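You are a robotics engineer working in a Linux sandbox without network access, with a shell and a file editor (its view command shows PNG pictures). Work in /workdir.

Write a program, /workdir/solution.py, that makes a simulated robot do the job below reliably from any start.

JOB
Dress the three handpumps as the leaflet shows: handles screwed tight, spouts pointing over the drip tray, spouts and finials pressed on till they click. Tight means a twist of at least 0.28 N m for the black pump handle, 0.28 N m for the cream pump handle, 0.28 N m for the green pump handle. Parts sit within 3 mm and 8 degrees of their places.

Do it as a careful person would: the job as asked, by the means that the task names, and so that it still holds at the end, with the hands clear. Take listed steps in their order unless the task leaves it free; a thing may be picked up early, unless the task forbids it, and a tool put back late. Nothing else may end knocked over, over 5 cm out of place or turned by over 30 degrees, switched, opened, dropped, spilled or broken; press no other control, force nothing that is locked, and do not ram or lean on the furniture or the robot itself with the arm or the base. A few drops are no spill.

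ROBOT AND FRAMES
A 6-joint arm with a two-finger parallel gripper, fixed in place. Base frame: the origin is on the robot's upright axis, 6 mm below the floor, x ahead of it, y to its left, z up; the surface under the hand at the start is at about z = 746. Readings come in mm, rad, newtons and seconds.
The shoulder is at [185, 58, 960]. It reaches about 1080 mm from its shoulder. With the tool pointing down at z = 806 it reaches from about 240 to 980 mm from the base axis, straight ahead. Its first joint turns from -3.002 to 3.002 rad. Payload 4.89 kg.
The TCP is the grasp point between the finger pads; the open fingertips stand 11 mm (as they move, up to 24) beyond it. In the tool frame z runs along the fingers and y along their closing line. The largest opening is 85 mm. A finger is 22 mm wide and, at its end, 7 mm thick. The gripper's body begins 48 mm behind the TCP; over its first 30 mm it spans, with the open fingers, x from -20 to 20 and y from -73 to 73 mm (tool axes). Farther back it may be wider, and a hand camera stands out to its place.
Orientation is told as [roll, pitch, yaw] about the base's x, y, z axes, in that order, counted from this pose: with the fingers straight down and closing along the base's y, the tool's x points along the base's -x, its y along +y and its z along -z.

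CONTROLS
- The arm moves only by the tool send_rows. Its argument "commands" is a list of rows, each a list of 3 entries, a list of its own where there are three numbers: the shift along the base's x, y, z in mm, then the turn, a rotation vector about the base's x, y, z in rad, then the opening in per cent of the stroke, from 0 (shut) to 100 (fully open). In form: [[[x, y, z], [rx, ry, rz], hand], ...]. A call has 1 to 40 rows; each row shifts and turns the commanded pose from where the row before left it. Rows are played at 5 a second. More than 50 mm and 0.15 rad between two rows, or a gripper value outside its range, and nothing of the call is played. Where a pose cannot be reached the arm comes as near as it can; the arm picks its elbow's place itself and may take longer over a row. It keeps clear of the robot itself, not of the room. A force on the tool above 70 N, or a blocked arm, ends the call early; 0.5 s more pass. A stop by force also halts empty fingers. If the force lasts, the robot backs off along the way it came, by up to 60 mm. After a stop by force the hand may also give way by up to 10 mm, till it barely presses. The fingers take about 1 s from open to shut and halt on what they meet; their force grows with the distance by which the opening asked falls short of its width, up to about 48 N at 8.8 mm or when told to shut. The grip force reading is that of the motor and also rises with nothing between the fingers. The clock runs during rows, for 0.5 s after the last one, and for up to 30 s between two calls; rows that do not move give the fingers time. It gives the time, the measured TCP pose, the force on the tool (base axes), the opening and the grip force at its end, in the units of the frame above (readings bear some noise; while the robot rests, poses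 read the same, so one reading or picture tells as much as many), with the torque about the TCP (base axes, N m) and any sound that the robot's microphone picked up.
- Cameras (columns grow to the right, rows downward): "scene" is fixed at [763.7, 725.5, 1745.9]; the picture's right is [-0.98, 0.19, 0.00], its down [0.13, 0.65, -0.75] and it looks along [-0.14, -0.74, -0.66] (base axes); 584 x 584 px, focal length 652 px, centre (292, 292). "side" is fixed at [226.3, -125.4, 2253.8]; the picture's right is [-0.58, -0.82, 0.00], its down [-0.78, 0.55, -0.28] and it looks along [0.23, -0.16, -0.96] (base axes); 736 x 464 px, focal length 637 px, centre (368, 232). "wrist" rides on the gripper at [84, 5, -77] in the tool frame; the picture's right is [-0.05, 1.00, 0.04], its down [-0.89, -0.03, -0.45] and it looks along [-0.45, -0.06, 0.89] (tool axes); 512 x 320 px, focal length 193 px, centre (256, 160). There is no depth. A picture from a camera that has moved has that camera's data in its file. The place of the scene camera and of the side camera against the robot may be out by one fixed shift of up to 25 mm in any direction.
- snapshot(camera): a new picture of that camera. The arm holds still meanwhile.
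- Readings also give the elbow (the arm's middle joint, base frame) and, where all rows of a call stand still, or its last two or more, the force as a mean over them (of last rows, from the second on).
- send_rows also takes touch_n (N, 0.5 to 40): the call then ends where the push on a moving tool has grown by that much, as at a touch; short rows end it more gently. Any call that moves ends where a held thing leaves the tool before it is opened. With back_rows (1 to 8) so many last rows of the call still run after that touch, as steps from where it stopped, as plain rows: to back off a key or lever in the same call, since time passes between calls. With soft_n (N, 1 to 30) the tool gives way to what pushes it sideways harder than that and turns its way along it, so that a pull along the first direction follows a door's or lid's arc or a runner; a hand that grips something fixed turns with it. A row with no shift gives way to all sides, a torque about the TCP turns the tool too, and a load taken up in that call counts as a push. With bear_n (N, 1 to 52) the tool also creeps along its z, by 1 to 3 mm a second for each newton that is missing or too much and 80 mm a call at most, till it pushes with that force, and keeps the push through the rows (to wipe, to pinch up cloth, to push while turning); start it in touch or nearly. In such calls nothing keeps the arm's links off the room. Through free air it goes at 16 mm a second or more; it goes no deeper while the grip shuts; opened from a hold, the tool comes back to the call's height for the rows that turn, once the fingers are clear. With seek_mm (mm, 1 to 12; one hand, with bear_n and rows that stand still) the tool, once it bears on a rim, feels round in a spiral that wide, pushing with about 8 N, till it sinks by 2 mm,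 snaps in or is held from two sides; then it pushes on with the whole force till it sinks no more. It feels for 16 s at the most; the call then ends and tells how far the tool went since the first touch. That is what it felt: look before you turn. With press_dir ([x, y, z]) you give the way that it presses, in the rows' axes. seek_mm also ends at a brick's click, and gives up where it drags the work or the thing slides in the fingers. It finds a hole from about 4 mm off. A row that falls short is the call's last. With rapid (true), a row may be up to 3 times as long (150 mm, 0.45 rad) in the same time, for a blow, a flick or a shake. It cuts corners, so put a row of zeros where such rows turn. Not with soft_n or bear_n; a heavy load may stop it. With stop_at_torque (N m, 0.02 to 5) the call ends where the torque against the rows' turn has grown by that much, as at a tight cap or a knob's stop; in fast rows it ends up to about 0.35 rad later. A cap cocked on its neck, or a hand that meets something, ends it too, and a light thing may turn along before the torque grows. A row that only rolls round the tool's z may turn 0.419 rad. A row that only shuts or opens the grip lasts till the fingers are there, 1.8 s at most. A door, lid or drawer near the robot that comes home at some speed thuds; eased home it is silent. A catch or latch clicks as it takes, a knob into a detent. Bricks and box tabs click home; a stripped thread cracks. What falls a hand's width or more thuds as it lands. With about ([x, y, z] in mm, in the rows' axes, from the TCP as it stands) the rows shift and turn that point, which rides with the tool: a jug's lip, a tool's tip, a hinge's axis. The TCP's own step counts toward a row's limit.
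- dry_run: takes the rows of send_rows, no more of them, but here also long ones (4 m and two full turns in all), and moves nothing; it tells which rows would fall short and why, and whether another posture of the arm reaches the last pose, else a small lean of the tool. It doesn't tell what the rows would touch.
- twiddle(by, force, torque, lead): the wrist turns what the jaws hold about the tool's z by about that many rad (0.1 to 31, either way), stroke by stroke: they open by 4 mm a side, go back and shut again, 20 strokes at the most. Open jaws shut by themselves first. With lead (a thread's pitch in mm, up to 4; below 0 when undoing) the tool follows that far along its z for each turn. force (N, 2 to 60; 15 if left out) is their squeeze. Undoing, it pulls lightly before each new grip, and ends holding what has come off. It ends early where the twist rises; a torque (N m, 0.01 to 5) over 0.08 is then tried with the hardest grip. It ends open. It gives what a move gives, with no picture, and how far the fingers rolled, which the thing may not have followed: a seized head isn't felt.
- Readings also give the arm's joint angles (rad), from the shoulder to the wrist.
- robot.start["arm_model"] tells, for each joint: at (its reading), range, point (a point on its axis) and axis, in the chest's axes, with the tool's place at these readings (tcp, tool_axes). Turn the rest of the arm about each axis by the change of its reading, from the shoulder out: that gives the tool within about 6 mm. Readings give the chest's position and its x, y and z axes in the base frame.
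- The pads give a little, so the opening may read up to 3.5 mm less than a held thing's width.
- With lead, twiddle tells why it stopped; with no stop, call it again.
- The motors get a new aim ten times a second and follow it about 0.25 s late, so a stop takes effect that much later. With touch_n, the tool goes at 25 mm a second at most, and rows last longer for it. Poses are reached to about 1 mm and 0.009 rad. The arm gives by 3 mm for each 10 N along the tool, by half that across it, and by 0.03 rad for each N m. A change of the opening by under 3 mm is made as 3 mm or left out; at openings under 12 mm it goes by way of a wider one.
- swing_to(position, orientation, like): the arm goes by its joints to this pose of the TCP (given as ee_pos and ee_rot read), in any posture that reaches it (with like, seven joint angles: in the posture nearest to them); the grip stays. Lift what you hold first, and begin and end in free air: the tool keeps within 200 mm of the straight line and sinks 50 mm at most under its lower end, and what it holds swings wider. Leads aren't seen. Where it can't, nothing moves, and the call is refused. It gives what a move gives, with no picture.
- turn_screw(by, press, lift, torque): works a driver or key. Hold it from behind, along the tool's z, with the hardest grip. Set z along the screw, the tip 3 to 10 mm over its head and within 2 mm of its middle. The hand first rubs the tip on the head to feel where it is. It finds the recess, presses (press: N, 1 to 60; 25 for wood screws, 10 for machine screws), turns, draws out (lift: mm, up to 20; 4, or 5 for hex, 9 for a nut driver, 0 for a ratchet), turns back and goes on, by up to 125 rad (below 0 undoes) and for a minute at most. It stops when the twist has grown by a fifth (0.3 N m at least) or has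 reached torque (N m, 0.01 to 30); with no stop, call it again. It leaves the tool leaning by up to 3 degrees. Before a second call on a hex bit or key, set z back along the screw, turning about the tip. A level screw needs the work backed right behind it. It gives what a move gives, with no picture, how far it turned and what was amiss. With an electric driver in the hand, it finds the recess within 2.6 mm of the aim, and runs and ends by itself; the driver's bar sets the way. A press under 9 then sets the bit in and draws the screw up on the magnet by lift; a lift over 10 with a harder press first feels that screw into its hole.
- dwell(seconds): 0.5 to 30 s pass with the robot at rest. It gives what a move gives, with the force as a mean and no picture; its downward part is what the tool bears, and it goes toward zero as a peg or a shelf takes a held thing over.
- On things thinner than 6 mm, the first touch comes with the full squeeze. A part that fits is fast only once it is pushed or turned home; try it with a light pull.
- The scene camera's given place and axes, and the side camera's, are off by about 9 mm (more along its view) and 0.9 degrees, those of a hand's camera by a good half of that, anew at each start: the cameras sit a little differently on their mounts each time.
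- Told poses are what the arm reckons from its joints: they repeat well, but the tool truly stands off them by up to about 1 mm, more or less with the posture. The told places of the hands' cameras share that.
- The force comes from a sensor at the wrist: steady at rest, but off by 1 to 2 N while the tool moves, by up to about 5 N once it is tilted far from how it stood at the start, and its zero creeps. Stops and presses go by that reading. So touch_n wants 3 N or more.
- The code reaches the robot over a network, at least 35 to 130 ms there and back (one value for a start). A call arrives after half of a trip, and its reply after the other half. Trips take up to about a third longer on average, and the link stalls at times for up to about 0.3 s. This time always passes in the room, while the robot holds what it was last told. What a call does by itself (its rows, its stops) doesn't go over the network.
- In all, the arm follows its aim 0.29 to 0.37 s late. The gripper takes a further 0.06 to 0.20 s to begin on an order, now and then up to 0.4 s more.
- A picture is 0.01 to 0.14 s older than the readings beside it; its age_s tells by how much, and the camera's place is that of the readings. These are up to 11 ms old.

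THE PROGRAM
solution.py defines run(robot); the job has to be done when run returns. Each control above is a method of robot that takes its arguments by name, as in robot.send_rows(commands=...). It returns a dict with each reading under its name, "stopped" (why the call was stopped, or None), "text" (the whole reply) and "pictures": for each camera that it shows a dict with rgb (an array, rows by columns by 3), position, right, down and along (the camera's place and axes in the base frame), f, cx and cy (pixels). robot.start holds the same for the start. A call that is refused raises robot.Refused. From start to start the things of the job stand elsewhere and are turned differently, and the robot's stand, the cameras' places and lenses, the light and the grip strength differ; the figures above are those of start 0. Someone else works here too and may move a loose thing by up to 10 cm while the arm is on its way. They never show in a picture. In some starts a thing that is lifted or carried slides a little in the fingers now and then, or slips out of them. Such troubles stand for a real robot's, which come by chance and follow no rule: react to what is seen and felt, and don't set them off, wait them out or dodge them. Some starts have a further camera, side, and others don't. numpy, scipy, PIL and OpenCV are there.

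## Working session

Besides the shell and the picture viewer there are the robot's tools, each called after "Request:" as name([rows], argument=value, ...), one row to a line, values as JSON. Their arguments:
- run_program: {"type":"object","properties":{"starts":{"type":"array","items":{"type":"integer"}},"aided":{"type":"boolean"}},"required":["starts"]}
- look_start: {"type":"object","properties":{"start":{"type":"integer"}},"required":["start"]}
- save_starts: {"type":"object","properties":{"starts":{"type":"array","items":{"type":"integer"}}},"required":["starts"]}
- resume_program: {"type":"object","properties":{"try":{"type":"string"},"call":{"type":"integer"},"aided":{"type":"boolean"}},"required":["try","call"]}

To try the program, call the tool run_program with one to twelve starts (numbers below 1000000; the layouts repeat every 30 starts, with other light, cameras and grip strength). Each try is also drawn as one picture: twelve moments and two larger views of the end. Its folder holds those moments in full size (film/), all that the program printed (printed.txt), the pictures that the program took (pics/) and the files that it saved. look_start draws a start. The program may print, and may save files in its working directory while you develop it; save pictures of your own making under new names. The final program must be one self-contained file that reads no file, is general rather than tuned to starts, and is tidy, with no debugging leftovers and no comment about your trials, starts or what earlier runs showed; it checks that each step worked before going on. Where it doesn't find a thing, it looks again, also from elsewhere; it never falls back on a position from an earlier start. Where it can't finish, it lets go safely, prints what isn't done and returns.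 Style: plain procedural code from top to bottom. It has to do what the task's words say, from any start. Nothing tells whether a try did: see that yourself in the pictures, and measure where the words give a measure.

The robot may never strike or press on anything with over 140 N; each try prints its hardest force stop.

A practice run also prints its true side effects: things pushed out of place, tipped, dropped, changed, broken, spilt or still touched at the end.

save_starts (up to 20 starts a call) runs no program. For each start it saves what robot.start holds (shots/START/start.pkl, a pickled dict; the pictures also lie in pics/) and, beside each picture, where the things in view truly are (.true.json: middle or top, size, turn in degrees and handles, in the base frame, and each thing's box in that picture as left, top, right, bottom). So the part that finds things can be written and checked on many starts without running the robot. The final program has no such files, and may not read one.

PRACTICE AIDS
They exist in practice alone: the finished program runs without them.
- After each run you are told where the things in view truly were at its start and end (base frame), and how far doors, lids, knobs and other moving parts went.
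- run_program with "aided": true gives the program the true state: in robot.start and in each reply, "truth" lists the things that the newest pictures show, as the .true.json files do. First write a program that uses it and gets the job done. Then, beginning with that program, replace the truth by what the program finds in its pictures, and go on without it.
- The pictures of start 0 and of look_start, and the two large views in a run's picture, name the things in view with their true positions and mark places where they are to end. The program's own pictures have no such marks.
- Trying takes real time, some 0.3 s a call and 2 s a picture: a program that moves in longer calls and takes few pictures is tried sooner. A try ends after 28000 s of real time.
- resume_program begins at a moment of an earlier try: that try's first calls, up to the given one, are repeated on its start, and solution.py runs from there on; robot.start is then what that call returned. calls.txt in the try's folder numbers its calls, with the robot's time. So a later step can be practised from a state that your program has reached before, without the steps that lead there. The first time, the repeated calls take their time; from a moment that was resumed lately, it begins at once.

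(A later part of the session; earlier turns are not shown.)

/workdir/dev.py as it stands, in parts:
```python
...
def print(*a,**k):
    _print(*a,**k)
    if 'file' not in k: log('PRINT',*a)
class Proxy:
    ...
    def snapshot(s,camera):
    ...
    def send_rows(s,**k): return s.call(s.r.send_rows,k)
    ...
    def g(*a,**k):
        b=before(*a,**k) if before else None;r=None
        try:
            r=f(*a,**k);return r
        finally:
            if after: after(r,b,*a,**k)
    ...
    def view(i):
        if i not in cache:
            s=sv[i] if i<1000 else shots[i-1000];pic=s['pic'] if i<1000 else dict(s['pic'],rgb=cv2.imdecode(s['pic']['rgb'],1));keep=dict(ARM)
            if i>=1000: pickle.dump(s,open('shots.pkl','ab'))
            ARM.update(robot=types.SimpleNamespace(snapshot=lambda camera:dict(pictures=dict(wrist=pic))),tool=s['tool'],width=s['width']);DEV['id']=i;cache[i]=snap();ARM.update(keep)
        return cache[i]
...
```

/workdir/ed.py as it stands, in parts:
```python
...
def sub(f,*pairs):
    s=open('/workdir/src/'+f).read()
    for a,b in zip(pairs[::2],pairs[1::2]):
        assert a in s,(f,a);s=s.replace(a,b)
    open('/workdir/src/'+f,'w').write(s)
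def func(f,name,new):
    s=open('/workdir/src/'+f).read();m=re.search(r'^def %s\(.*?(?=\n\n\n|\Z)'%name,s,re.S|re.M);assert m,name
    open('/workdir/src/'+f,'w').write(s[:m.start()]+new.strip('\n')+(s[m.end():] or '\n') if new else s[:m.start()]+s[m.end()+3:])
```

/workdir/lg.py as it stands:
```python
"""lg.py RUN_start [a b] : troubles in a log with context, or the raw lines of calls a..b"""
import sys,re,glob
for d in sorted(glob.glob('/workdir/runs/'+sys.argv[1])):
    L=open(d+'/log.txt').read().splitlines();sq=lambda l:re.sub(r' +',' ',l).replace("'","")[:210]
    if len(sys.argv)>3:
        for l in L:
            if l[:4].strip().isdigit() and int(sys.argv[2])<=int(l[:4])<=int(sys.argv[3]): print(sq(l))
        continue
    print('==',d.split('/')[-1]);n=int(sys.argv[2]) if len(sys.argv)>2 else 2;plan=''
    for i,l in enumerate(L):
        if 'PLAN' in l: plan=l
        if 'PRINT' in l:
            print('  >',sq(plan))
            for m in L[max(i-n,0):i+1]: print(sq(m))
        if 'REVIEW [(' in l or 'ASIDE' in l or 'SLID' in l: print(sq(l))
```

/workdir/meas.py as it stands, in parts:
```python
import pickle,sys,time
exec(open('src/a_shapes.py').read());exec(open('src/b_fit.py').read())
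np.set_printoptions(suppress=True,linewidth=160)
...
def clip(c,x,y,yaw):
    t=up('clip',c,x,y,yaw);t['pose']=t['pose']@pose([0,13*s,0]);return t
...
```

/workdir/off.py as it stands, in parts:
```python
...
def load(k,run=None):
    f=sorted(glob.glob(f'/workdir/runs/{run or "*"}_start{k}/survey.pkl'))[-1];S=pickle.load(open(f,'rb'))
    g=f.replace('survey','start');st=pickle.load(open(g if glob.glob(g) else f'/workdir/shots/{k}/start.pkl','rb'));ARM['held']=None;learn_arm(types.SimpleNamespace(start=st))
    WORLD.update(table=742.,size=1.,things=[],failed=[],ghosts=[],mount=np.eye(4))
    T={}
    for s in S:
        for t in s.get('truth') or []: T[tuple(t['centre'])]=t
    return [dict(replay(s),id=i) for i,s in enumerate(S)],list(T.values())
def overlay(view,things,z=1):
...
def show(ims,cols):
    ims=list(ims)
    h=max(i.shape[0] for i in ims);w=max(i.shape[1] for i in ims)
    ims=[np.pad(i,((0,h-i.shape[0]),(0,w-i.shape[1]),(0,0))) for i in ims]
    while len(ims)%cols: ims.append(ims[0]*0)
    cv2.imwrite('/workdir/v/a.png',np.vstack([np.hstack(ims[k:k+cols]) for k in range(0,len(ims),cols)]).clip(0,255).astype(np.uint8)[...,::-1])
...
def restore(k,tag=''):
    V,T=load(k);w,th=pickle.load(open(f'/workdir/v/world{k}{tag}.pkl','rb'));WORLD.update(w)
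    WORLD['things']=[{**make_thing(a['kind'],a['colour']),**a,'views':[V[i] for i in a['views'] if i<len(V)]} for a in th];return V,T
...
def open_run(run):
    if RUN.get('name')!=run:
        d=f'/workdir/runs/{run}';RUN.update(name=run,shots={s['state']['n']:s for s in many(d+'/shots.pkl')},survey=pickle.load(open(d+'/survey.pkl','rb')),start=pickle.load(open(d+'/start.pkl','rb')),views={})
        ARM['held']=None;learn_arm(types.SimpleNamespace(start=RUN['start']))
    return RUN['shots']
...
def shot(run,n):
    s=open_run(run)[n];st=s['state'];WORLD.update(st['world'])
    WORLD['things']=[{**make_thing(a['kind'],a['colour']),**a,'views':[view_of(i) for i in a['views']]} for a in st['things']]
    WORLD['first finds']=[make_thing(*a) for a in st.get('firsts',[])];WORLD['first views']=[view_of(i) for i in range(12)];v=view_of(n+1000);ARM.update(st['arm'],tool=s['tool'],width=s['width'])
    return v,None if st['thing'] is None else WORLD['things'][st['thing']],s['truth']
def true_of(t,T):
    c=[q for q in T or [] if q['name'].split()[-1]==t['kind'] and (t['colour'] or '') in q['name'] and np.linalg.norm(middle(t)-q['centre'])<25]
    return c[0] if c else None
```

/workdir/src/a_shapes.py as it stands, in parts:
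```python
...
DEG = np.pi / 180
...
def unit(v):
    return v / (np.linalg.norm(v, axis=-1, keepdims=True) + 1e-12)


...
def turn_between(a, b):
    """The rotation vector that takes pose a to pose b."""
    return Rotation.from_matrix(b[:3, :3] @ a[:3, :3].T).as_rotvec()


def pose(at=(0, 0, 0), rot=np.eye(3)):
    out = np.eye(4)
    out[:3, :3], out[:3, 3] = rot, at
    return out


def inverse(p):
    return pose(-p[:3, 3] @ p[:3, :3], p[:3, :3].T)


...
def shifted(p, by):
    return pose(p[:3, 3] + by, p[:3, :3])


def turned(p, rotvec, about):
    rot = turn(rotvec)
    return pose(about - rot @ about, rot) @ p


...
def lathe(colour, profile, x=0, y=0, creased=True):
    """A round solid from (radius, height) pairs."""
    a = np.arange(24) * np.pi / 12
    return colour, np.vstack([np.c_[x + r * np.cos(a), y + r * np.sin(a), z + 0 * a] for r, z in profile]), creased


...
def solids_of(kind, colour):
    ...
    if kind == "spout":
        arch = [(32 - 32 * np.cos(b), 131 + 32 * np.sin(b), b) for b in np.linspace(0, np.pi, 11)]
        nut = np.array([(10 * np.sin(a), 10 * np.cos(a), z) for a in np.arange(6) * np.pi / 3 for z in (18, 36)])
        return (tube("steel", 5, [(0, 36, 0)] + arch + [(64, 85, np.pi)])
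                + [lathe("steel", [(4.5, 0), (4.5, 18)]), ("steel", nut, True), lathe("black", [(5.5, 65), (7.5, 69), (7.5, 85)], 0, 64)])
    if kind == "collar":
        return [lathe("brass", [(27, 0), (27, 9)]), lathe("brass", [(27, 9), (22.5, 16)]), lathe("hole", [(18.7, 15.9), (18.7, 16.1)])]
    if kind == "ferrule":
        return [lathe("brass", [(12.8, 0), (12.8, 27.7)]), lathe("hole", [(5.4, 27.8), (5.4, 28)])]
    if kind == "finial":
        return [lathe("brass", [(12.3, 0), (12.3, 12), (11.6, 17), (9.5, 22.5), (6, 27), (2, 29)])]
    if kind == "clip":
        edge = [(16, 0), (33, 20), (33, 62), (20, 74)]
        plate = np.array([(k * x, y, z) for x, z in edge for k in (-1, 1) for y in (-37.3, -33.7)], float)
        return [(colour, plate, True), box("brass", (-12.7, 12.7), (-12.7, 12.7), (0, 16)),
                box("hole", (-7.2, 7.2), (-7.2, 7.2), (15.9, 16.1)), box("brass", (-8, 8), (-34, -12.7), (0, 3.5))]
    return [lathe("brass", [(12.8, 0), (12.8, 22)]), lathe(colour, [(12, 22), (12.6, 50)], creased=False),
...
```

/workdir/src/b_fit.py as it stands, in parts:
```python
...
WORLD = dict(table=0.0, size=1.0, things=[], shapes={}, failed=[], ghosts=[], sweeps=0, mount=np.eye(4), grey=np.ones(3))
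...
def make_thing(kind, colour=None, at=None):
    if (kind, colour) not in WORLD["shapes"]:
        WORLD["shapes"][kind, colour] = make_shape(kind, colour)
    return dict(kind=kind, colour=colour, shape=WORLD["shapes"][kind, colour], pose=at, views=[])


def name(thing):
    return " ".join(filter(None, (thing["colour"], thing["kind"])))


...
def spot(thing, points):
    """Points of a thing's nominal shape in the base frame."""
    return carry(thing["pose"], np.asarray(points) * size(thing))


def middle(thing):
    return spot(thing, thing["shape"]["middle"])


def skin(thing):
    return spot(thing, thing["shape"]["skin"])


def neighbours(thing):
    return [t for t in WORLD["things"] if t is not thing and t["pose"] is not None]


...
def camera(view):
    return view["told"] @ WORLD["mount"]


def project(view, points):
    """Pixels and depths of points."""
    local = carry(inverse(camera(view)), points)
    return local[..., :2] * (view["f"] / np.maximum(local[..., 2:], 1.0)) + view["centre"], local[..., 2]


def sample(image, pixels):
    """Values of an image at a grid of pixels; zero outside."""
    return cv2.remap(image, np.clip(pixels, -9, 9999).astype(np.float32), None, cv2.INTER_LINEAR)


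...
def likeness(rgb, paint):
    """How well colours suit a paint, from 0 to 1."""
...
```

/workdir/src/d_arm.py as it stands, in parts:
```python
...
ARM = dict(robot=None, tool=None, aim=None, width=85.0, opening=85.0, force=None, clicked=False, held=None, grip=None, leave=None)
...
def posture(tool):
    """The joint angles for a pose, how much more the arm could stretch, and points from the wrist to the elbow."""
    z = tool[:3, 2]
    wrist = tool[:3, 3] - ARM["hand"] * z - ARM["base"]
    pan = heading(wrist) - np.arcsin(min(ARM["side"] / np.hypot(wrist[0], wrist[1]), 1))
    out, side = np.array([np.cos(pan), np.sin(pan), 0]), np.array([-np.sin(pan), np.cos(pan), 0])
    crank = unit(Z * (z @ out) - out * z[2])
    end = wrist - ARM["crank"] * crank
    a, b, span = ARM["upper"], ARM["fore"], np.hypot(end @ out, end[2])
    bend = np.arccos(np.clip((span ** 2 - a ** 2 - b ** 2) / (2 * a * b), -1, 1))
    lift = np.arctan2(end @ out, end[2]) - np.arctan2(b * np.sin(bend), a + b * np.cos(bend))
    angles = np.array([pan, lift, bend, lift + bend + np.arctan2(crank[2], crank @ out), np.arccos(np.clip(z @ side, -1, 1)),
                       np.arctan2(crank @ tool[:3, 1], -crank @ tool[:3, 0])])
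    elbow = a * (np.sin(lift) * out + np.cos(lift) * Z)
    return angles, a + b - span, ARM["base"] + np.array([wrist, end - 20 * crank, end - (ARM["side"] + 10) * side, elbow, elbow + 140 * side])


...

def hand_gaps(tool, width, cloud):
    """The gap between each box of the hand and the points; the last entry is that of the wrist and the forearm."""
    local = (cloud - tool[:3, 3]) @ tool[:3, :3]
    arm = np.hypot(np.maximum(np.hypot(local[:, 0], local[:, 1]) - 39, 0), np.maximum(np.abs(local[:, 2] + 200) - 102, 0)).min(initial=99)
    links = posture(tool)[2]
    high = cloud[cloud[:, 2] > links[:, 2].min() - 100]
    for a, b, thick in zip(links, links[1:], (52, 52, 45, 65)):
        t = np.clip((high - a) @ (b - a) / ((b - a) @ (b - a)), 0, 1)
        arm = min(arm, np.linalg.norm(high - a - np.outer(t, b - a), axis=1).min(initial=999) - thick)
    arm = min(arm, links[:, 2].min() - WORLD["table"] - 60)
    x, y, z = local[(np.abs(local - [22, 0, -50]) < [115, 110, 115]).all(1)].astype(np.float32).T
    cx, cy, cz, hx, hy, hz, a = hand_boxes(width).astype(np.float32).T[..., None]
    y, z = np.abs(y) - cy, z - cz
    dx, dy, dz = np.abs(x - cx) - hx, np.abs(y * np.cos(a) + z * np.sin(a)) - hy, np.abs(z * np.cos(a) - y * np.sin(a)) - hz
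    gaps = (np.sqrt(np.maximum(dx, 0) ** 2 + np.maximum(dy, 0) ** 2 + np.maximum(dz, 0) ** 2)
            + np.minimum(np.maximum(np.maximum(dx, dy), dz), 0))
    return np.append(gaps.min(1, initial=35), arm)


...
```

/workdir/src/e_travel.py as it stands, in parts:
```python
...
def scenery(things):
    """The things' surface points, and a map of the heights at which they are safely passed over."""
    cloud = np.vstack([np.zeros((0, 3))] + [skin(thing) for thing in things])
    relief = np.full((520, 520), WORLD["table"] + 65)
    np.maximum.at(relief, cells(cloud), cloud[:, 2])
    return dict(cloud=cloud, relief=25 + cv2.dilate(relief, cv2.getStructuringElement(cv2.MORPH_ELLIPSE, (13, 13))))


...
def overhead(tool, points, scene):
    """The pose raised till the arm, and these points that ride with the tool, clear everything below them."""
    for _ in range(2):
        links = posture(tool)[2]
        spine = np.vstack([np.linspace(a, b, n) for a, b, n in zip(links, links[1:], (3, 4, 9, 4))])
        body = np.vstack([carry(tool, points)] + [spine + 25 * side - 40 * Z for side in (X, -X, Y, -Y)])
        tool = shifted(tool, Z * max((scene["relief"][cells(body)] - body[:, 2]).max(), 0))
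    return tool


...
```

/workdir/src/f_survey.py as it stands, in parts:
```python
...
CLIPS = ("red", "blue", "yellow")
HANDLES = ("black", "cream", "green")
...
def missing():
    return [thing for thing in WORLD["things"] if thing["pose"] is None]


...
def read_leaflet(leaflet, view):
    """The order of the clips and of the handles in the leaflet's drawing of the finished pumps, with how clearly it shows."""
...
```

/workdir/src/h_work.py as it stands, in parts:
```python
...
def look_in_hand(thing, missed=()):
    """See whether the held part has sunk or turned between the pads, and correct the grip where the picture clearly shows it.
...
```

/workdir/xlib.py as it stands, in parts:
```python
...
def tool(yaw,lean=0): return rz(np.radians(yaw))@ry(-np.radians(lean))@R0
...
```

View /workdir/v/a.png

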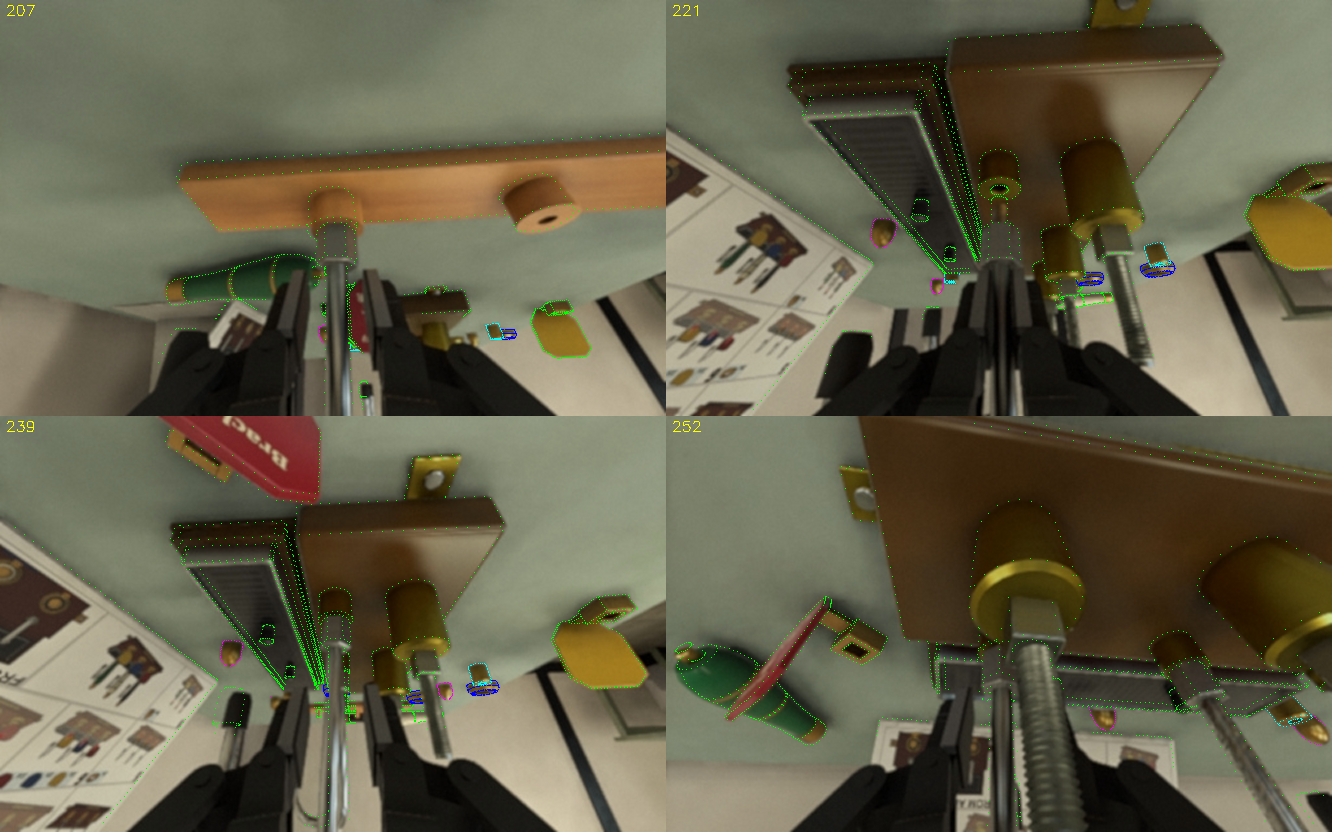

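```bash
cd /workdir && cat sl.py t8.py; ls runs | tr '\n' ' '; du -sh runs; df -h /workdir | tail -1
```

```text
import sys,re,glob,numpy as np
for d in sorted(glob.glob('/workdir/runs/'+sys.argv[1])):
    last=None
    for l in open(d+'/log.txt'):
        if 'PLAN' in l: last=None
        m=re.search(r'inhand (.*?) moved.*edge (\S+) paint (\S+) TRUE-est\(tool\) \[(.*?)\] tilt (\S+)/(\S+) yaw (\S+)',l)
        if m:
            e=np.array(m[4].split(),float)
            if (np.linalg.norm(e)>2.6 or abs(float(m[5])-float(m[6]))>2) and (last is None or np.linalg.norm(e-last)>2): print(d[14:],l[:4],*m.groups());last=e
"""slide check on recorded in-hand shots with simulated slides: prints foot error (horizontal, vertical) before>after"""
from off import *
import off,re,collections
rng=np.random.default_rng(1);R=collections.defaultdict(list)
for run in sys.argv[1:]:
    S=open_run(run);holds=[(int(l[:4]),eval(re.search(r'hold (\(.*?\))',l)[1])) for l in open(f'runs/{run}/log.txt') if 'PLAN' in l and 'hold' in l]
    for n in [n for n in S if S[n]['state']['tag']=='inhand']:
        v,t,T=shot(run,n);off.snap=lambda:v;t['pinched']=[h for c,h in holds if c<n][-1];true=t['pose'];tool=ARM['tool'];out=[]
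        for k in range(3):
            d=rng.uniform(3,8)*(k==1)+rng.uniform(0,5)*(k==2);a=rng.uniform(3,9)*rng.choice([-1,1])*DEG*(k==2)
            t['pose']=turned(shifted(true,-d*(tool[:3,:3]@t['sag'])),tool[:3,1]*a,spot(dict(t,pose=true),t['pinched']))
            def err(): e=spot(t,t['shape']['corners'][t['shape']['corners'][:,2]<1])-spot(dict(t,pose=true),t['shape']['corners'][t['shape']['corners'][:,2]<1]);return np.linalg.norm(e.mean(0)[:2]),np.abs(e[:,2]).max()
            e0=err();look_in_hand(t);out.append(e0+err())
        off.snap=snap;R[t['kind']+(str(t['pinched'][2]) if t['kind']=='spout' else '')].append(out)
        if max(out[0])>2: print('false?',run,n,name(t),np.round(out[0][2:],1))
for k,r in R.items():
    r=np.array(r);print(k,len(r),'| shift: h>3:',(r[:,1,2]>3).sum(),'v>3:',(r[:,1,3]>3).sum(),'| turn: h>3:',(r[:,2,0]>3).sum(),'->',(r[:,2,2]>3).sum(),'v>3:',(r[:,2,1]>3).sum(),'->',(r[:,2,3]>3).sum(),'max',r[:,1:,2:].max((0,1)).round(1))
003_start0 004_start0 005_start0 006_start0 007_start0 008_start0 009_start0 010_start0 011_start0 012_start0 013_start0 013_start1 013_start10 013_start11 013_start2 013_start3 013_start4 013_start5 013_start6 013_start7 013_start8 013_start9 014_start3 016_start12 016_start13 016_start14 016_start15 017_start16 017_start17 017_start18 017_start19 017_start20 017_start21 017_start22 017_start24 018_start0 018_start25 018_start26 018_start27 019_start0 019_start1 019_start25 019_start26 020_start0 020_start12 020_start25 020_start9 021_start0 022_start0 023_start0 024_start30 024_start40 024_start41 024_start42 024_start45 024_start49 024_start52 024_start53 1.3G	runs
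/dev/vda        252G  2.8G   79G   4% /
```

```bash
cd /workdir && export OMP_NUM_THREADS=1 OPENBLAS_NUM_THREADS=1 && cat > sl2.py <<'E'
"""true slides (from truth) versus alarms; first in-hand look of each carry"""
from off import *
import collections
for d in sorted(glob.glob('runs/'+sys.argv[1]+'/shots.pkl')):
    run=d.split('/')[1];S=open_run(run);N=sorted(S);e0=None;cnt=0;last=None
    for n,m in zip(N,N[1:]):
        s=S[n];st=s['state']
        if st['thing'] is None or st['tag'] not in('check','inhand'): continue
        WORLD.update(st['world']);a=st['things'][st['thing']];t={**make_thing(a['kind'],a['colour']),**a};q=true_of(t,s['truth'])
        if st['tag']=='check': q0=q;last=None;continue
        if q is None: continue
        cnt+=last is None
        tk=dict(t,pose=s['tool']@t['taken']);e=(q['centre']-middle(tk))@s['tool'][:3,:3];dt=(q.get('tilt') or 0)-np.arccos(min(1,tk['pose'][2,2]))/DEG
        if (np.linalg.norm(e)>2.5 or abs(dt)>2.5) and (last is None or np.linalg.norm(e-last)>1.5): print(run[4:],n,name(t),'true-taken',e.round(1),'dtilt %.0f'%dt,'lean %.0f'%(np.arccos(-s['tool'][2,2])/DEG))
        last=e
    print(run,cnt,'carries')
E
python3 sl2.py '024*'
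```

```text
start30 442 ferrule true-taken [1.3 0.1 0.6] dtilt 176 lean 65
024_start30 13 carries
024_start40 16 carries
start41 67 grid true-taken [ 1.6 -0.2  1.1] dtilt 3 lean 1
start41 396 ferrule true-taken [-0.4 -0.4  0.7] dtilt 180 lean 68
start41 489 cream handle true-taken [-0.4 -0.1  2.6] dtilt -0 lean 43
024_start41 17 carries
start42 108 tray true-taken [ 2.5 -0.4  0.2] dtilt -0 lean 0
start42 155 spout true-taken [-1.  -1.4 -1.9] dtilt 1 lean 39
024_start42 17 carries
start45 67 tray true-taken [-2.  -1.1  2.3] dtilt -0 lean 0
start45 452 cream handle true-taken [ 0.7 -0.4  2.4] dtilt 1 lean 40
024_start45 17 carries
start52 239 collar true-taken [-0.2 -0.4  0.8] dtilt 5 lean 33
start52 467 cream handle true-taken [ 0.1 -0.   3.1] dtilt -0 lean 43
024_start52 17 carries
start53 49 tray true-taken [-2.4 -0.3  0.9] dtilt -0 lean 0
024_start53 16 carries
```

```bash
cd /workdir && export OMP_NUM_THREADS=1 OPENBLAS_NUM_THREADS=1 && cat > t12.py <<'E'
"""gain of best slide hypothesis over the nominal grip, without and with a simulated slide"""
from off import *
import off,collections
rng=np.random.default_rng(1);R=collections.defaultdict(list);rec=[]
f=off.slide_match
def sm(t,v,i): r=f(t,v,i);rec.append(r);return r
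off.slide_match=sm
for run in sys.argv[2:]:
    S=open_run(run)
    for n in [n for n in S if S[n]['state']['tag']=='inhand']:
        v,t,T=shot(run,n);off.snap=lambda:v;tool=ARM['tool'];true=tool@t['taken'];out=[]
        for k in range(3):
            d=5*(k==1);a=6*rng.choice([-1,1])*DEG*(k==2)
            t['pose']=turned(shifted(true,-d*(tool[:3,:3]@t['sag'])),tool[:3,1]*a,spot(dict(t,pose=true),t['pinched']));t['taken']=inverse(tool)@t['pose']
            rec.clear();look_in_hand(t);out+=[rec[0],max(rec)] if rec else [0,0]
        off.snap=snap;R[t['kind']].append((run,n,out))
pickle.dump(dict(R),open(sys.argv[1],'wb'))
E
(python3 t12.py v/g1.pkl 024_start30 024_start40 024_start41 024_start53 & python3 t12.py v/g2.pkl 024_start42 024_start45 024_start52; wait); cat > t.py <<'E'
import pickle,numpy as np
np.set_printoptions(precision=2,suppress=True,linewidth=200)
a,b=[pickle.load(open(f'v/g{k}.pkl','rb')) for k in (1,2)]
for k in a:
    r=np.array([x[2] for x in a[k]+b[k]]);g=r[:,1::2]-r[:,::2]
    print('%-8s'%k,len(r),'nominal',np.percentile(r[:,0],[0,10,50]),'gain none',np.percentile(g[:,0],[50,90,100]),'shift',np.percentile(g[:,1],[10,25,50]),'turn',np.percentile(g[:,2],[10,25,50]))
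E
python3 t.py
```

```text
tray     14 nominal [0.38 0.4  0.59] gain none [0.17 0.34 0.35] shift [0.47 0.51 0.61] turn [0.29 0.37 0.41]
grid     14 nominal [0.15 0.27 0.62] gain none [0.09 0.2  0.24] shift [0.26 0.48 0.55] turn [0.22 0.26 0.36]
spout    52 nominal [0.04 0.11 0.31] gain none [0.08 0.17 0.27] shift [0.04 0.2  0.28] turn [0.03 0.05 0.1 ]
collar   43 nominal [0.29 0.47 0.54] gain none [0.1  0.2  0.26] shift [0.19 0.25 0.31] turn [0.07 0.13 0.24]
clip     43 nominal [0.4  0.46 0.55] gain none [0.04 0.16 0.21] shift [0.35 0.44 0.48] turn [0.35 0.4  0.47]
ferrule  43 nominal [0.35 0.51 0.62] gain none [0.02 0.09 0.31] shift [0.24 0.39 0.46] turn [0.04 0.08 0.14]
handle   41 nominal [0.34 0.44 0.63] gain none [0.03 0.14 0.25] shift [0.25 0.3  0.34] turn [0.16 0.2  0.27]
finial   34 nominal [0.35 0.46 0.59] gain none [0.02 0.13 0.24] shift [0.11 0.25 0.51] turn [0.02 0.03 0.08]
```

```bash
cd /workdir && export OMP_NUM_THREADS=1 OPENBLAS_NUM_THREADS=1 && python3 - <<'E'
s=open('t12.py').read()
s=s.replace("rec.append(r);","rec.append((r,t['pose']));")
s=s.replace("out+=[rec[0],max(rec)] if rec else [0,0]","P=spot(dict(t,pose=tool@t['taken']),t['pinched']);out.append(np.array([(m,np.linalg.norm(spot(dict(t,pose=p),t['pinched'])-P),np.linalg.norm(turn_between(p,tool@t['taken']))/DEG,np.hypot(*(p-true)[:2,3]),abs((p-true)[2,3]),np.linalg.norm(turn_between(p,true))/DEG) for m,p in rec]))")
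open('t12.py','w').write(s)
E
(python3 t12.py v/g1.pkl 024_start30 024_start40 024_start41 024_start53 & python3 t12.py v/g2.pkl 024_start42 024_start45 024_start52; wait); cat > t.py <<'E'
import pickle,numpy as np
np.set_printoptions(precision=2,suppress=True,linewidth=200)
a,b=[pickle.load(open(f'v/g{k}.pkl','rb')) for k in (1,2)]
for k in a:
    line='%-8s%3d'%(k,len(a[k]+b[k]))
    for th,sl in ((.08,.005),(.12,.008),(.16,.008),(.2,.01)):
        bad=np.zeros(3,int)
        for run,n,out in a[k]+b[k]:
            for j,r in enumerate(out):
                mv=np.hypot(r[:,1],r[:,2]);i0=2+mv[2:].argmin();sc=r[:,0]-th-sl*mv;sc[0]=max(r[0,0],r[i0,0]);i=sc.argmax()
                bad[j]+=r[i,3]>2.5 or r[i,4]>3.5 or r[i,5]>3.5
        line+='  %s'%bad
    print(line)
E
python3 t.py
```

```text
tray     14  [0 2 0]  [0 2 0]  [0 2 0]  [0 2 0]
grid     14  [1 4 6]  [0 4 8]  [0 5 8]  [ 0  9 11]
spout    52  [ 8 35 40]  [ 3 35 45]  [ 2 35 48]  [ 0 37 49]
collar   43  [ 0  2 25]  [ 0  9 31]  [ 0 13 32]  [ 0 22 32]
clip     43  [0 7 2]  [0 6 2]  [0 6 2]  [0 5 3]
ferrule  43  [ 1  3 37]  [ 1  4 40]  [ 1  5 41]  [ 1  6 43]
handle   41  [1 1 6]  [ 1  1 12]  [ 0  2 17]  [ 0  8 29]
finial   34  [ 2 18 25]  [ 1 19 32]  [ 0 20 32]  [ 0 20 34]
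```

```bash
cd /workdir && export OMP_NUM_THREADS=1 OPENBLAS_NUM_THREADS=1 && cat > t.py <<'E'
from off import *
ims=[]
for run in ('024_start41','024_start30'):
  S=open_run(run)
  for n in S:
    st=S[n]['state']
    if st['thing'] is None or st['things'][st['thing']]['kind']!='ferrule' or st['tag'] not in('stayed',): continue
    v,t,T=shot(run,n);at=middle(t);q=true_of(t,T)
    d=np.linalg.norm(camera(v)[:3,3]-at)
    z=d/193*4.5
    p=project(v,at)[0];M=np.array([[z,0,110-z*p[0]],[0,z,110-z*p[1]]])
    im=cv2.warpAffine(v['rgb'],M,(220,220),flags=cv2.INTER_CUBIC).clip(0,255).astype(np.uint8);cv2.putText(im,'%d tilt %s'%(n,q and q['tilt']),(5,15),0,.5,(255,255,0));ims.append(im);print(q)
show(ims,6)
E
python3 t.py | cut -c1-250 | tail -4
```

```text
{'name': 'handle ferrule', 'centre': [453.0, -555.0, 842.0], 'size': [28.0, 28.0, 30.0], 'yaw': -54.0, 'tilt': 180, 'foot_top_z': [827.0, 857.0]}
{'name': 'handle ferrule', 'centre': [604.0, -293.0, 846.0], 'size': [25.0, 25.0, 27.0], 'yaw': -106.0, 'tilt': 0, 'foot_top_z': [832.0, 859.0]}
{'name': 'handle ferrule', 'centre': [599.0, -70.0, 759.0], 'size': [25.0, 25.0, 27.0], 'yaw': 54.0, 'tilt': 0, 'foot_top_z': [746.0, 772.0]}
{'name': 'handle ferrule', 'centre': [536.0, -375.0, 846.0], 'size': [25.0, 25.0, 27.0], 'yaw': 13.0, 'tilt': 0, 'foot_top_z': [832.0, 859.0]}
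```

View /workdir/v/a.png

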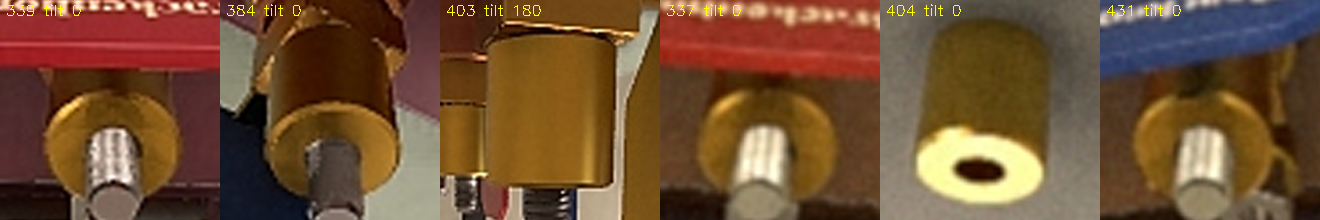

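```bash
cd /workdir && export OMP_NUM_THREADS=1 OPENBLAS_NUM_THREADS=1 && cat > t.py <<'E'
from off import *
ims=[]
for run,a,b in (('024_start41',385,404),('024_start30',435,443),('024_start30',392,400)):
  S=open_run(run)
  for n in [n for n in S if a<n<b]:
    v,t,T=shot(run,n);at=middle(t);q=true_of(t,T)
    d=np.linalg.norm(camera(v)[:3,3]-at)
    if d>200: continue
    z=d/193*7
    p=project(v,at)[0];M=np.array([[z,0,150-z*p[0]],[0,z,150-z*p[1]]])
    im=(255*(cv2.warpAffine(v['rgb'],M,(300,300),flags=cv2.INTER_LANCZOS4).clip(0,255)/255)**.7).astype(np.uint8);cv2.putText(im,'%d tilt %s'%(n,q and q['tilt']),(5,15),0,.5,(255,0,0));ims.append(im)
show(ims,4)
E
python3 t.py | cut -c1-250 | tail -4
```

```text
(no output)
```

View /workdir/v/a.png

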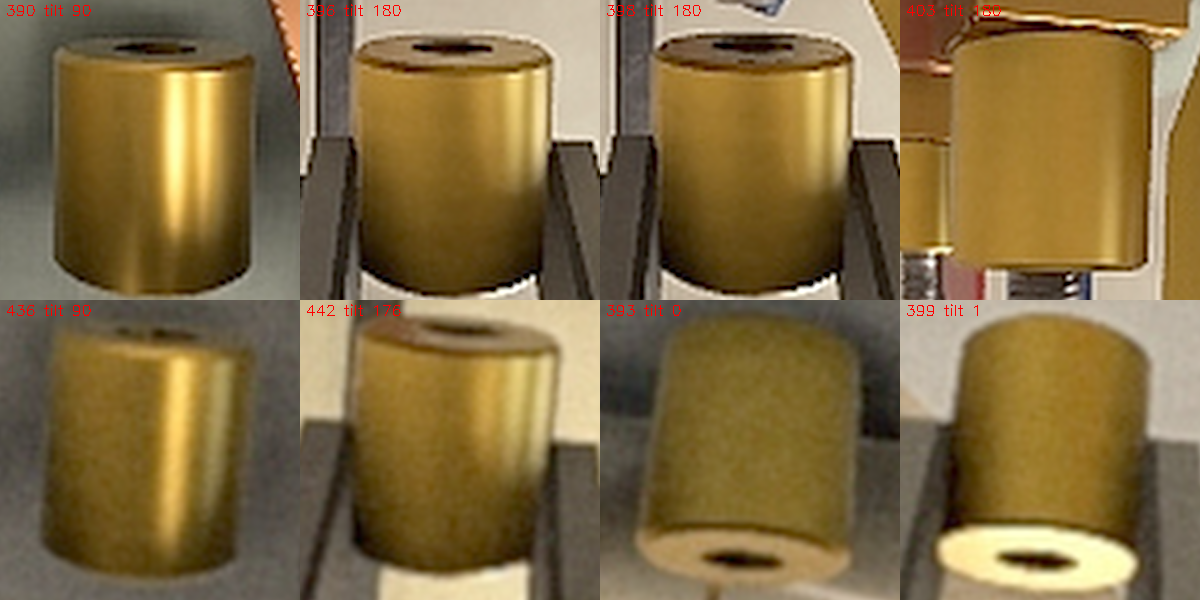

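```bash
cd /workdir && export OMP_NUM_THREADS=1 OPENBLAS_NUM_THREADS=1 && cat > t.py <<'E'
from off import *
V,T=load(49);st=pickle.load(open('runs/024_start49/end.pkl','rb'));WORLD.update(st['world'])
WORLD['things']=[{**make_thing(a['kind'],a['colour']),**a,'views':[]} for a in st['things']];L=WORLD['things'][1]
print(len(V),L['size'],L['pose'][:3,3],WORLD['grey'],[name(t) for t in missing()])
for v in V[-4:]: print(read_leaflet(L,v))
show([overlay(v,WORLD['things'],1.2) for v in V[-3:-1]],2)
E
python3 t.py
```

```text
20 0.9850000000000002 [ 712.9  -586.69  745.08] [1.07 1.05 0.88] []
(np.float32(0.6611742), ('yellow', 'red', 'blue'), ('green', 'black', 'cream'))
(np.float32(0.6372304), ('yellow', 'red', 'blue'), ('green', 'black', 'cream'))
(np.float32(0.604559), ('yellow', 'red', 'blue'), ('green', 'black', 'cream'))
(np.float32(0.6130214), ('yellow', 'red', 'blue'), ('green', 'black', 'cream'))
```

View /workdir/v/a.png

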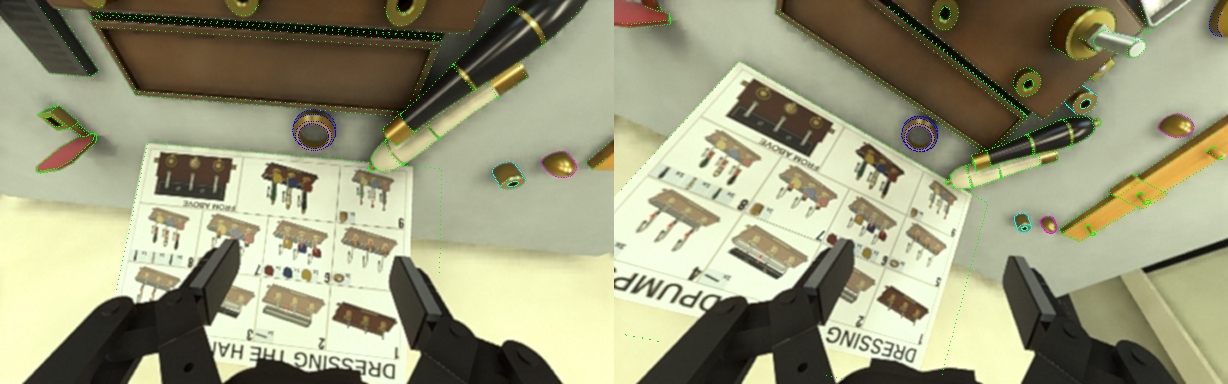

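```bash
cd /workdir && export OMP_NUM_THREADS=1 OPENBLAS_NUM_THREADS=1
python3 - <<'E'
from ed import *
func('f_survey.py' if 0 else 'src/f_survey.py','read_leaflet','''def read_leaflet(leaflet, view):
    """The order of the clips and of the handles in the leaflet's drawing of the finished pumps, with how clearly it shows."""
    marks, readings = np.array([(-28, -13), (-1, -19), (25, -24), (-25, 19), (2, 15), (29, 10)]), []
    middles = np.mgrid[-75:12, 55:80].reshape(2, -1).T
    for scale in (0.92, 1, 1.08):
        across, up = (scale * marks[:, None] + middles).transpose(2, 0, 1)
        pixels = project(view, spot(leaflet, np.dstack([across, 0.498 * up, 0.867 * up])))[0]
        rgb, seen = sample(view["rgb"], pixels), sample(view["free"], pixels)
        alike = {colour: [cv2.blur(row.reshape(-1, 25), (5, 3)) for row in seen * likeness(rgb, colour)] for colour in CLIPS + HANDLES}
        readings += [(np.mean([alike[colour][k] for k, colour in enumerate(clips + handles)], axis=0).max(), clips, handles)
                     for clips in itertools.permutations(CLIPS) for handles in itertools.permutations(HANDLES)]
    return max(readings)
''')
E
cat ed.py; cat > t.py <<'E'
from off import *
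for k in [30,40,41,42,45,49,52,53]+list(range(23))+[24,25,26]:
    if k>29:
        V,T=load(k);st=pickle.load(open(f'runs/024_start{k}/end.pkl','rb'));WORLD.update(st['world']);WORLD['things']=[{**make_thing(a['kind'],a['colour']),**a,'views':[]} for a in st['things']]
    else: V,T=restore(k)
    L=WORLD['things'][1];r=[read_leaflet(L,v) for v in V[:12]+(V[-3:] if k==49 else [])]
    ok=lambda x:x[1:]==(CLIPS,HANDLES)
    print(k,'%.2f'%L['size'],'%.2f/%.2f'%(max([x[0] for x in r if ok(x)]+[0]),max([x[0] for x in r if not ok(x)]+[0])),end=' | ')
E
time python3 t.py
```

```text
import re
def sub(f,*pairs):
    s=open('/workdir/src/'+f).read()
    for a,b in zip(pairs[::2],pairs[1::2]):
        assert a in s,(f,a);s=s.replace(a,b)
    open('/workdir/src/'+f,'w').write(s)
def func(f,name,new):
    s=open('/workdir/src/'+f).read();m=re.search(r'^def %s\(.*?(?=\n\n\n|\Z)'%name,s,re.S|re.M);assert m,name
    open('/workdir/src/'+f,'w').write(s[:m.start()]+new.strip('\n')+(s[m.end():] or '\n') if new else s[:m.start()]+s[m.end()+3:])
30 0.94 0.97/0.17 | 40 0.87 0.96/0.17 | 41 0.93 0.97/0.14 | 42 0.86 0.85/0.48 | 45 0.88 0.98/0.00 | 49 0.99 0.00/0.64 | 52 0.96 0.95/0.44 | 53 0.84 0.97/0.29 | 0 0.94 0.99/0.00 | 1 0.95 0.96/0.48 | 2 0.88 0.92/0.00 | 3 0.86 0.94/0.22 | 4 0.90 0.92/0.58 | 5 0.91 0.99/0.00 | 6 0.87 0.95/0.65 | 7 0.91 0.99/0.00 | 8 0.94 0.96/0.06 | 9 0.87 0.98/0.00 | 10 0.87 0.97/0.22 | 11 0.93 0.94/0.47 | 12 0.86 0.97/0.41 | 13 0.87 0.97/0.32 | 14 0.89 0.97/0.17 | 15 0.88 0.97/0.00 | 16 0.96 0.97/0.57 | 17 0.88 0.96/0.57 | 18 0.92 0.95/0.16 | 19 0.89 0.95/0.12 | 20 0.96 0.97/0.50 | 21 0.85 0.98/0.00 | 22 0.96 0.98/0.00 | 24 0.88 0.97/0.00 | 25 0.95 0.98/0.00 | 26 0.95 0.96/0.13 | Traceback (most recent call last):
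  File "<stdin>", line 2, in <module>
  File "/workdir/ed.py", line 8, in func
    s=open('/workdir/src/'+f).read();m=re.search(r'^def %s\(.*?(?=\n\n\n|\Z)'%name,s,re.S|re.M);assert m,name
      ~~~~^^^^^^^^^^^^^^^^^^^
FileNotFoundError: [Errno 2] No such file or directory: '/workdir/src/src/f_survey.py'

real	0m3.332s
user	0m2.860s
sys	0m0.406s
```

```bash
cd /workdir && export OMP_NUM_THREADS=1 OPENBLAS_NUM_THREADS=1 && python3 - <<'E'
from ed import *
func('f_survey.py','read_leaflet','''def read_leaflet(leaflet, view):
    """The order of the clips and of the handles in the leaflet's drawing of the finished pumps, with how clearly it shows."""
    marks, readings = np.array([(-28, -13), (-1, -19), (25, -24), (-25, 19), (2, 15), (29, 10)]), []
    middles = np.mgrid[-75:12, 55:80].reshape(2, -1).T
    for scale in (0.92, 1, 1.08):
        across, up = (scale * marks[:, None] + middles).transpose(2, 0, 1)
        pixels = project(view, spot(leaflet, np.dstack([across, 0.498 * up, 0.867 * up])))[0]
        rgb, seen = sample(view["rgb"], pixels), sample(view["free"], pixels)
        alike = {colour: [cv2.blur(row.reshape(-1, 25), (5, 3)) for row in seen * likeness(rgb, colour)] for colour in CLIPS + HANDLES}
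        readings += [(np.mean([alike[colour][k] for k, colour in enumerate(clips + handles)], axis=0).max(), clips, handles)
                     for clips in itertools.permutations(CLIPS) for handles in itertools.permutations(HANDLES)]
    return max(readings)
''')
E
cp t.py t13.py; time python3 t.py
```

```text
30 0.94 0.97/0.31 | 40 0.87 0.96/0.30 | 41 0.93 0.97/0.22 | 42 0.86 0.85/0.53 | 45 0.88 0.98/0.00 | 49 0.99 0.95/0.62 | 52 0.96 0.95/0.55 | 53 0.84 0.96/0.43 | 0 0.94 0.99/0.02 | 1 0.95 0.96/0.54 | 2 0.88 0.93/0.02 | 3 0.86 0.94/0.25 | 4 0.90 0.96/0.72 | 5 0.91 0.99/0.00 | 6 0.87 0.95/0.65 | 7 0.91 0.99/0.09 | 8 0.94 0.96/0.09 | 9 0.87 0.98/0.03 | 10 0.87 0.97/0.31 | 11 0.93 0.94/0.59 | 12 0.86 0.97/0.44 | 13 0.87 0.97/0.45 | 14 0.89 0.97/0.29 | 15 0.88 0.97/0.02 | 16 0.96 0.97/0.58 | 17 0.88 0.96/0.64 | 18 0.92 0.95/0.30 | 19 0.89 0.95/0.16 | 20 0.96 0.97/0.50 | 21 0.85 0.98/0.00 | 22 0.96 0.98/0.02 | 24 0.88 0.97/0.04 | 25 0.95 0.98/0.00 | 26 0.95 0.96/0.15 | 
real	0m7.049s
user	0m6.782s
sys	0m0.248s
```

```bash
cd /workdir && export OMP_NUM_THREADS=1 OPENBLAS_NUM_THREADS=1 && python3 - <<'E'
from ed import *
sub('d_arm.py',
'''np.array([wrist, end - 20 * crank, end - (ARM["side"] + 10) * side, elbow, elbow + 140 * side])''',
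'''np.array([wrist, end - 20 * crank, end - (ARM["side"] - 7) * side, elbow + 7 * side, elbow + 140 * side])''',
'''    links = posture(tool)[2]
    high = cloud[cloud[:, 2] > links[:, 2].min() - 100]
    for a, b, thick in zip(links, links[1:], (52, 52, 45, 65)):
        t = np.clip((high - a) @ (b - a) / ((b - a) @ (b - a)), 0, 1)
        arm = min(arm, np.linalg.norm(high - a - np.outer(t, b - a), axis=1).min(initial=999) - thick)
    arm = min(arm, links[:, 2].min() - WORLD["table"] - 60)
''','',
'''    arm = np.hypot(np.maximum(np.hypot(local[:, 0], local[:, 1]) - 39''','''    wrist = np.hypot(np.maximum(np.hypot(local[:, 0], local[:, 1]) - 39''',
'''np.append(gaps.min(1, initial=35), arm)''','''np.append(gaps.min(1, initial=35), min(wrist, arm_gap(tool, cloud)))''',
'''that of the wrist and the forearm''','''that of the wrist and the arm''',
'''def hand_gaps(''','''def arm_gap(tool, cloud):
    """The gap between the arm's links and the points or the table. The links are round, but for the forearm, which is squarish."""
    links = posture(tool)[2]
    high, side = cloud[cloud[:, 2] > links[:, 2].min() - 100], unit(links[4] - links[3])
    gap = links[:, 2].min() - WORLD["table"] - 60
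    for a, b, rounding, square in zip(links, links[1:], (54, 54, 8, 70), (0, 0, 1, 0)):
        t = np.clip((high - a) @ (b - a) / ((b - a) @ (b - a)), 0, 1)
        off = high - a - np.outer(t, b - a)
        across, around = np.abs(off @ side) - 60 * square, np.linalg.norm(np.cross(off, side), axis=1) - (45 + 14 * t) * square
        gap = min(gap, np.hypot(np.maximum(across, 0), np.maximum(around, 0)).min(initial=999) - rounding)
    return gap


def hand_gaps(''')
sub('e_travel.py','[spine + 25 * side - 40 * Z for side in (X, -X, Y, -Y)]','[spine + 40 * side - 42 * Z for side in (X, -X, Y, -Y)]')
sub('a_shapes.py','''lathe("hole", [(5.4, 27.8), (5.4, 28)])]''','''lathe("hole", [(5.4, 27.8), (5.4, 28)]), lathe("hole", [(5.4, -0.3), (5.4, -0.1)])]''')
E
cat > t.py <<'E'
from off import *
for run,n,p,dz in (('024_start53',620,[831.5,-106.3,777.8],(8,0)),('024_start52',625,[1008.9,-329.3,768.8],(20,10,0)),('024_start41',617,[767.3,-393.2,790.],(0,-10,-20,-30,-36))):
    v,t,T=shot(run,n);c=scenery(neighbours(None))['cloud']
    print(run,[round(arm_gap(pose(np.array(p)+Z*d,ARM['tool'][:3,:3]),c),1) for d in dz])
E
python3 t.py; python3 lg.py 024_start41 615 620 | cut -c1-140; grep -n "hardest\|force stop" -r runs/024_start41/printed.txt
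```

```text
024_start53 [np.float64(-1.4), np.float64(-7.2)]
024_start52 [np.float64(2.1), np.float64(-6.9), np.float64(-8.0)]
024_start41 [np.float64(17.6), np.float64(11.0), np.float64(5.7), np.float64(1.4), np.float64(-0.3)]
 615 1588.8 . (2, array([ 0. , 0. , 25.5])) p [452.5, -555.3, 1078.3] F [0.4, 0.6, -0.1] T [-0.08, 0.08, 0.0] w 61.2 
 616 1593.7 . (21, array([ 319.5, 159.2, -183.6])) p [771.9, -396.3, 894.5] F [0.2, 0.3, 1.2] T [0.0, 0.11, 0.01] w 44.4 
 617 1593.7 check finial moved(tool) [ 0.3 -0. -0.2] [-0. -0. 0.] edge 0.81 paint 0.95 
 618 1600.8 . (30, array([ -0.3, 0.2, -136.6])) {touch_n: 6} p [767.3, -393.2, 790.0] F [0.3, 0.6, 0.6] T [-0.05, 0.11, -0.03] w 44.4 stoppe
 618 1600.8 PRINT Trouble: the hand met something on its way down.
 619 1602.0 . (2, array([0., 0., 0.])) p [767.2, -393.1, 790.2] F [0.1, 0.5, 0.9] T [-0.03, 0.1, -0.02] w 44.4 
 620 1604.0 . (6, array([ 0., 0., 45.])) p [767.5, -393.0, 834.9] F [-0.1, 0.2, 0.6] T [-0.02, 0.05, 0.02] w 44.4 
```

```bash
cd /workdir && export OMP_NUM_THREADS=1 OPENBLAS_NUM_THREADS=1 && cat > t.py <<'E'
from off import *
from scipy.optimize import least_squares
for run,n,p,aim in (('024_start53',620,[831.5,-106.3,777.8],[829.1,-105.4,770.6]),('024_start52',625,[1008.9,-329.3,768.8],[1007.5,-329.8,759.5]),('024_start41',617,[767.3,-393.2,790.],[771.7,-395.9,758.1])):
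    v,t,T=shot(run,n);tool=pose(aim,ARM['tool'][:3,:3]);L=posture(tool)[2];s=unit(L[4]-L[3])
    f=lambda d:turned(turned(turned(tool,s*d[1],L[3]),s*d[0],ARM['base']),Z*d[2],ARM['base'])
    d=least_squares(lambda d:f(d)[:3,3]-p,[0,0,0]).x;tool=f(d);L=posture(tool)[2];u=unit(L[2]-L[3]);w=np.cross(u,s)
    print(run,d/DEG,'gap',arm_gap(tool,scenery(neighbours(None))['cloud']))
    for th in neighbours(None):
        c=skin(th)
        if arm_gap(tool,c)<22:
            c=c[c[:,2]>L[2,2]-100];g=np.array([arm_gap(tool,q[None]) for q in c]);print('  ',name(th),'%.1f'%g.min(),'along,side,perp',(c[g.argmin()]-L[2])@np.c_[u,s,w])
E
python3 t.py
```

```text
024_start53 [-0.46 -0.13 -0.01] gap -8.0
   finial -8.0 along,side,perp [-89.5   52.74 -47.6 ]
   black handle 6.4 along,side,perp [-82.24  52.77 -62.31]
   cream handle -7.4 along,side,perp [-58.7  -46.67 -47.71]
024_start52 [-0.7   0.29  0.06] gap -8.0
   plinth 18.0 along,side,perp [-56.94 -86.07 -46.56]
   ferrule 15.6 along,side,perp [-51.16 -77.8  -62.32]
   red clip -8.0 along,side,perp [-78.07 -47.64 -47.4 ]
   black handle 4.2 along,side,perp [-86.09 -72.24  48.33]
024_start41 [-3.52  2.13 -0.04] gap 16.380320295328833
   blue clip 16.4 along,side,perp [ 67.51 -68.41   7.23]
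```

```bash
cd /workdir && cat > solution.py <<'E'
import numpy as np,cv2
def run(robot):
    z=robot.start['ee_pos'][2]
    for k in range(14):
        n=17 if k==0 else 1
        r=robot.send_rows(commands=[[[0,0,-4.5],[0,0,0],52]]*n+[[[0,0,0],[0,0,0],52]]*2,touch_n=6);z-=4.5*n
        print(round(z,1),r['ee_pos'],r['ee_rot'],r['stopped'])
        if r['stopped'] or r['ee_pos'][2]-z>4: break
    print(r['text'])
    for c in ('scene','side'):
        try: cv2.imwrite(c+'_x.png',np.asarray(robot.snapshot(camera=c)['pictures'][c]['rgb'],np.uint8)[...,::-1])
        except Exception as e: print(e)
E
```

```text
(no output)
```

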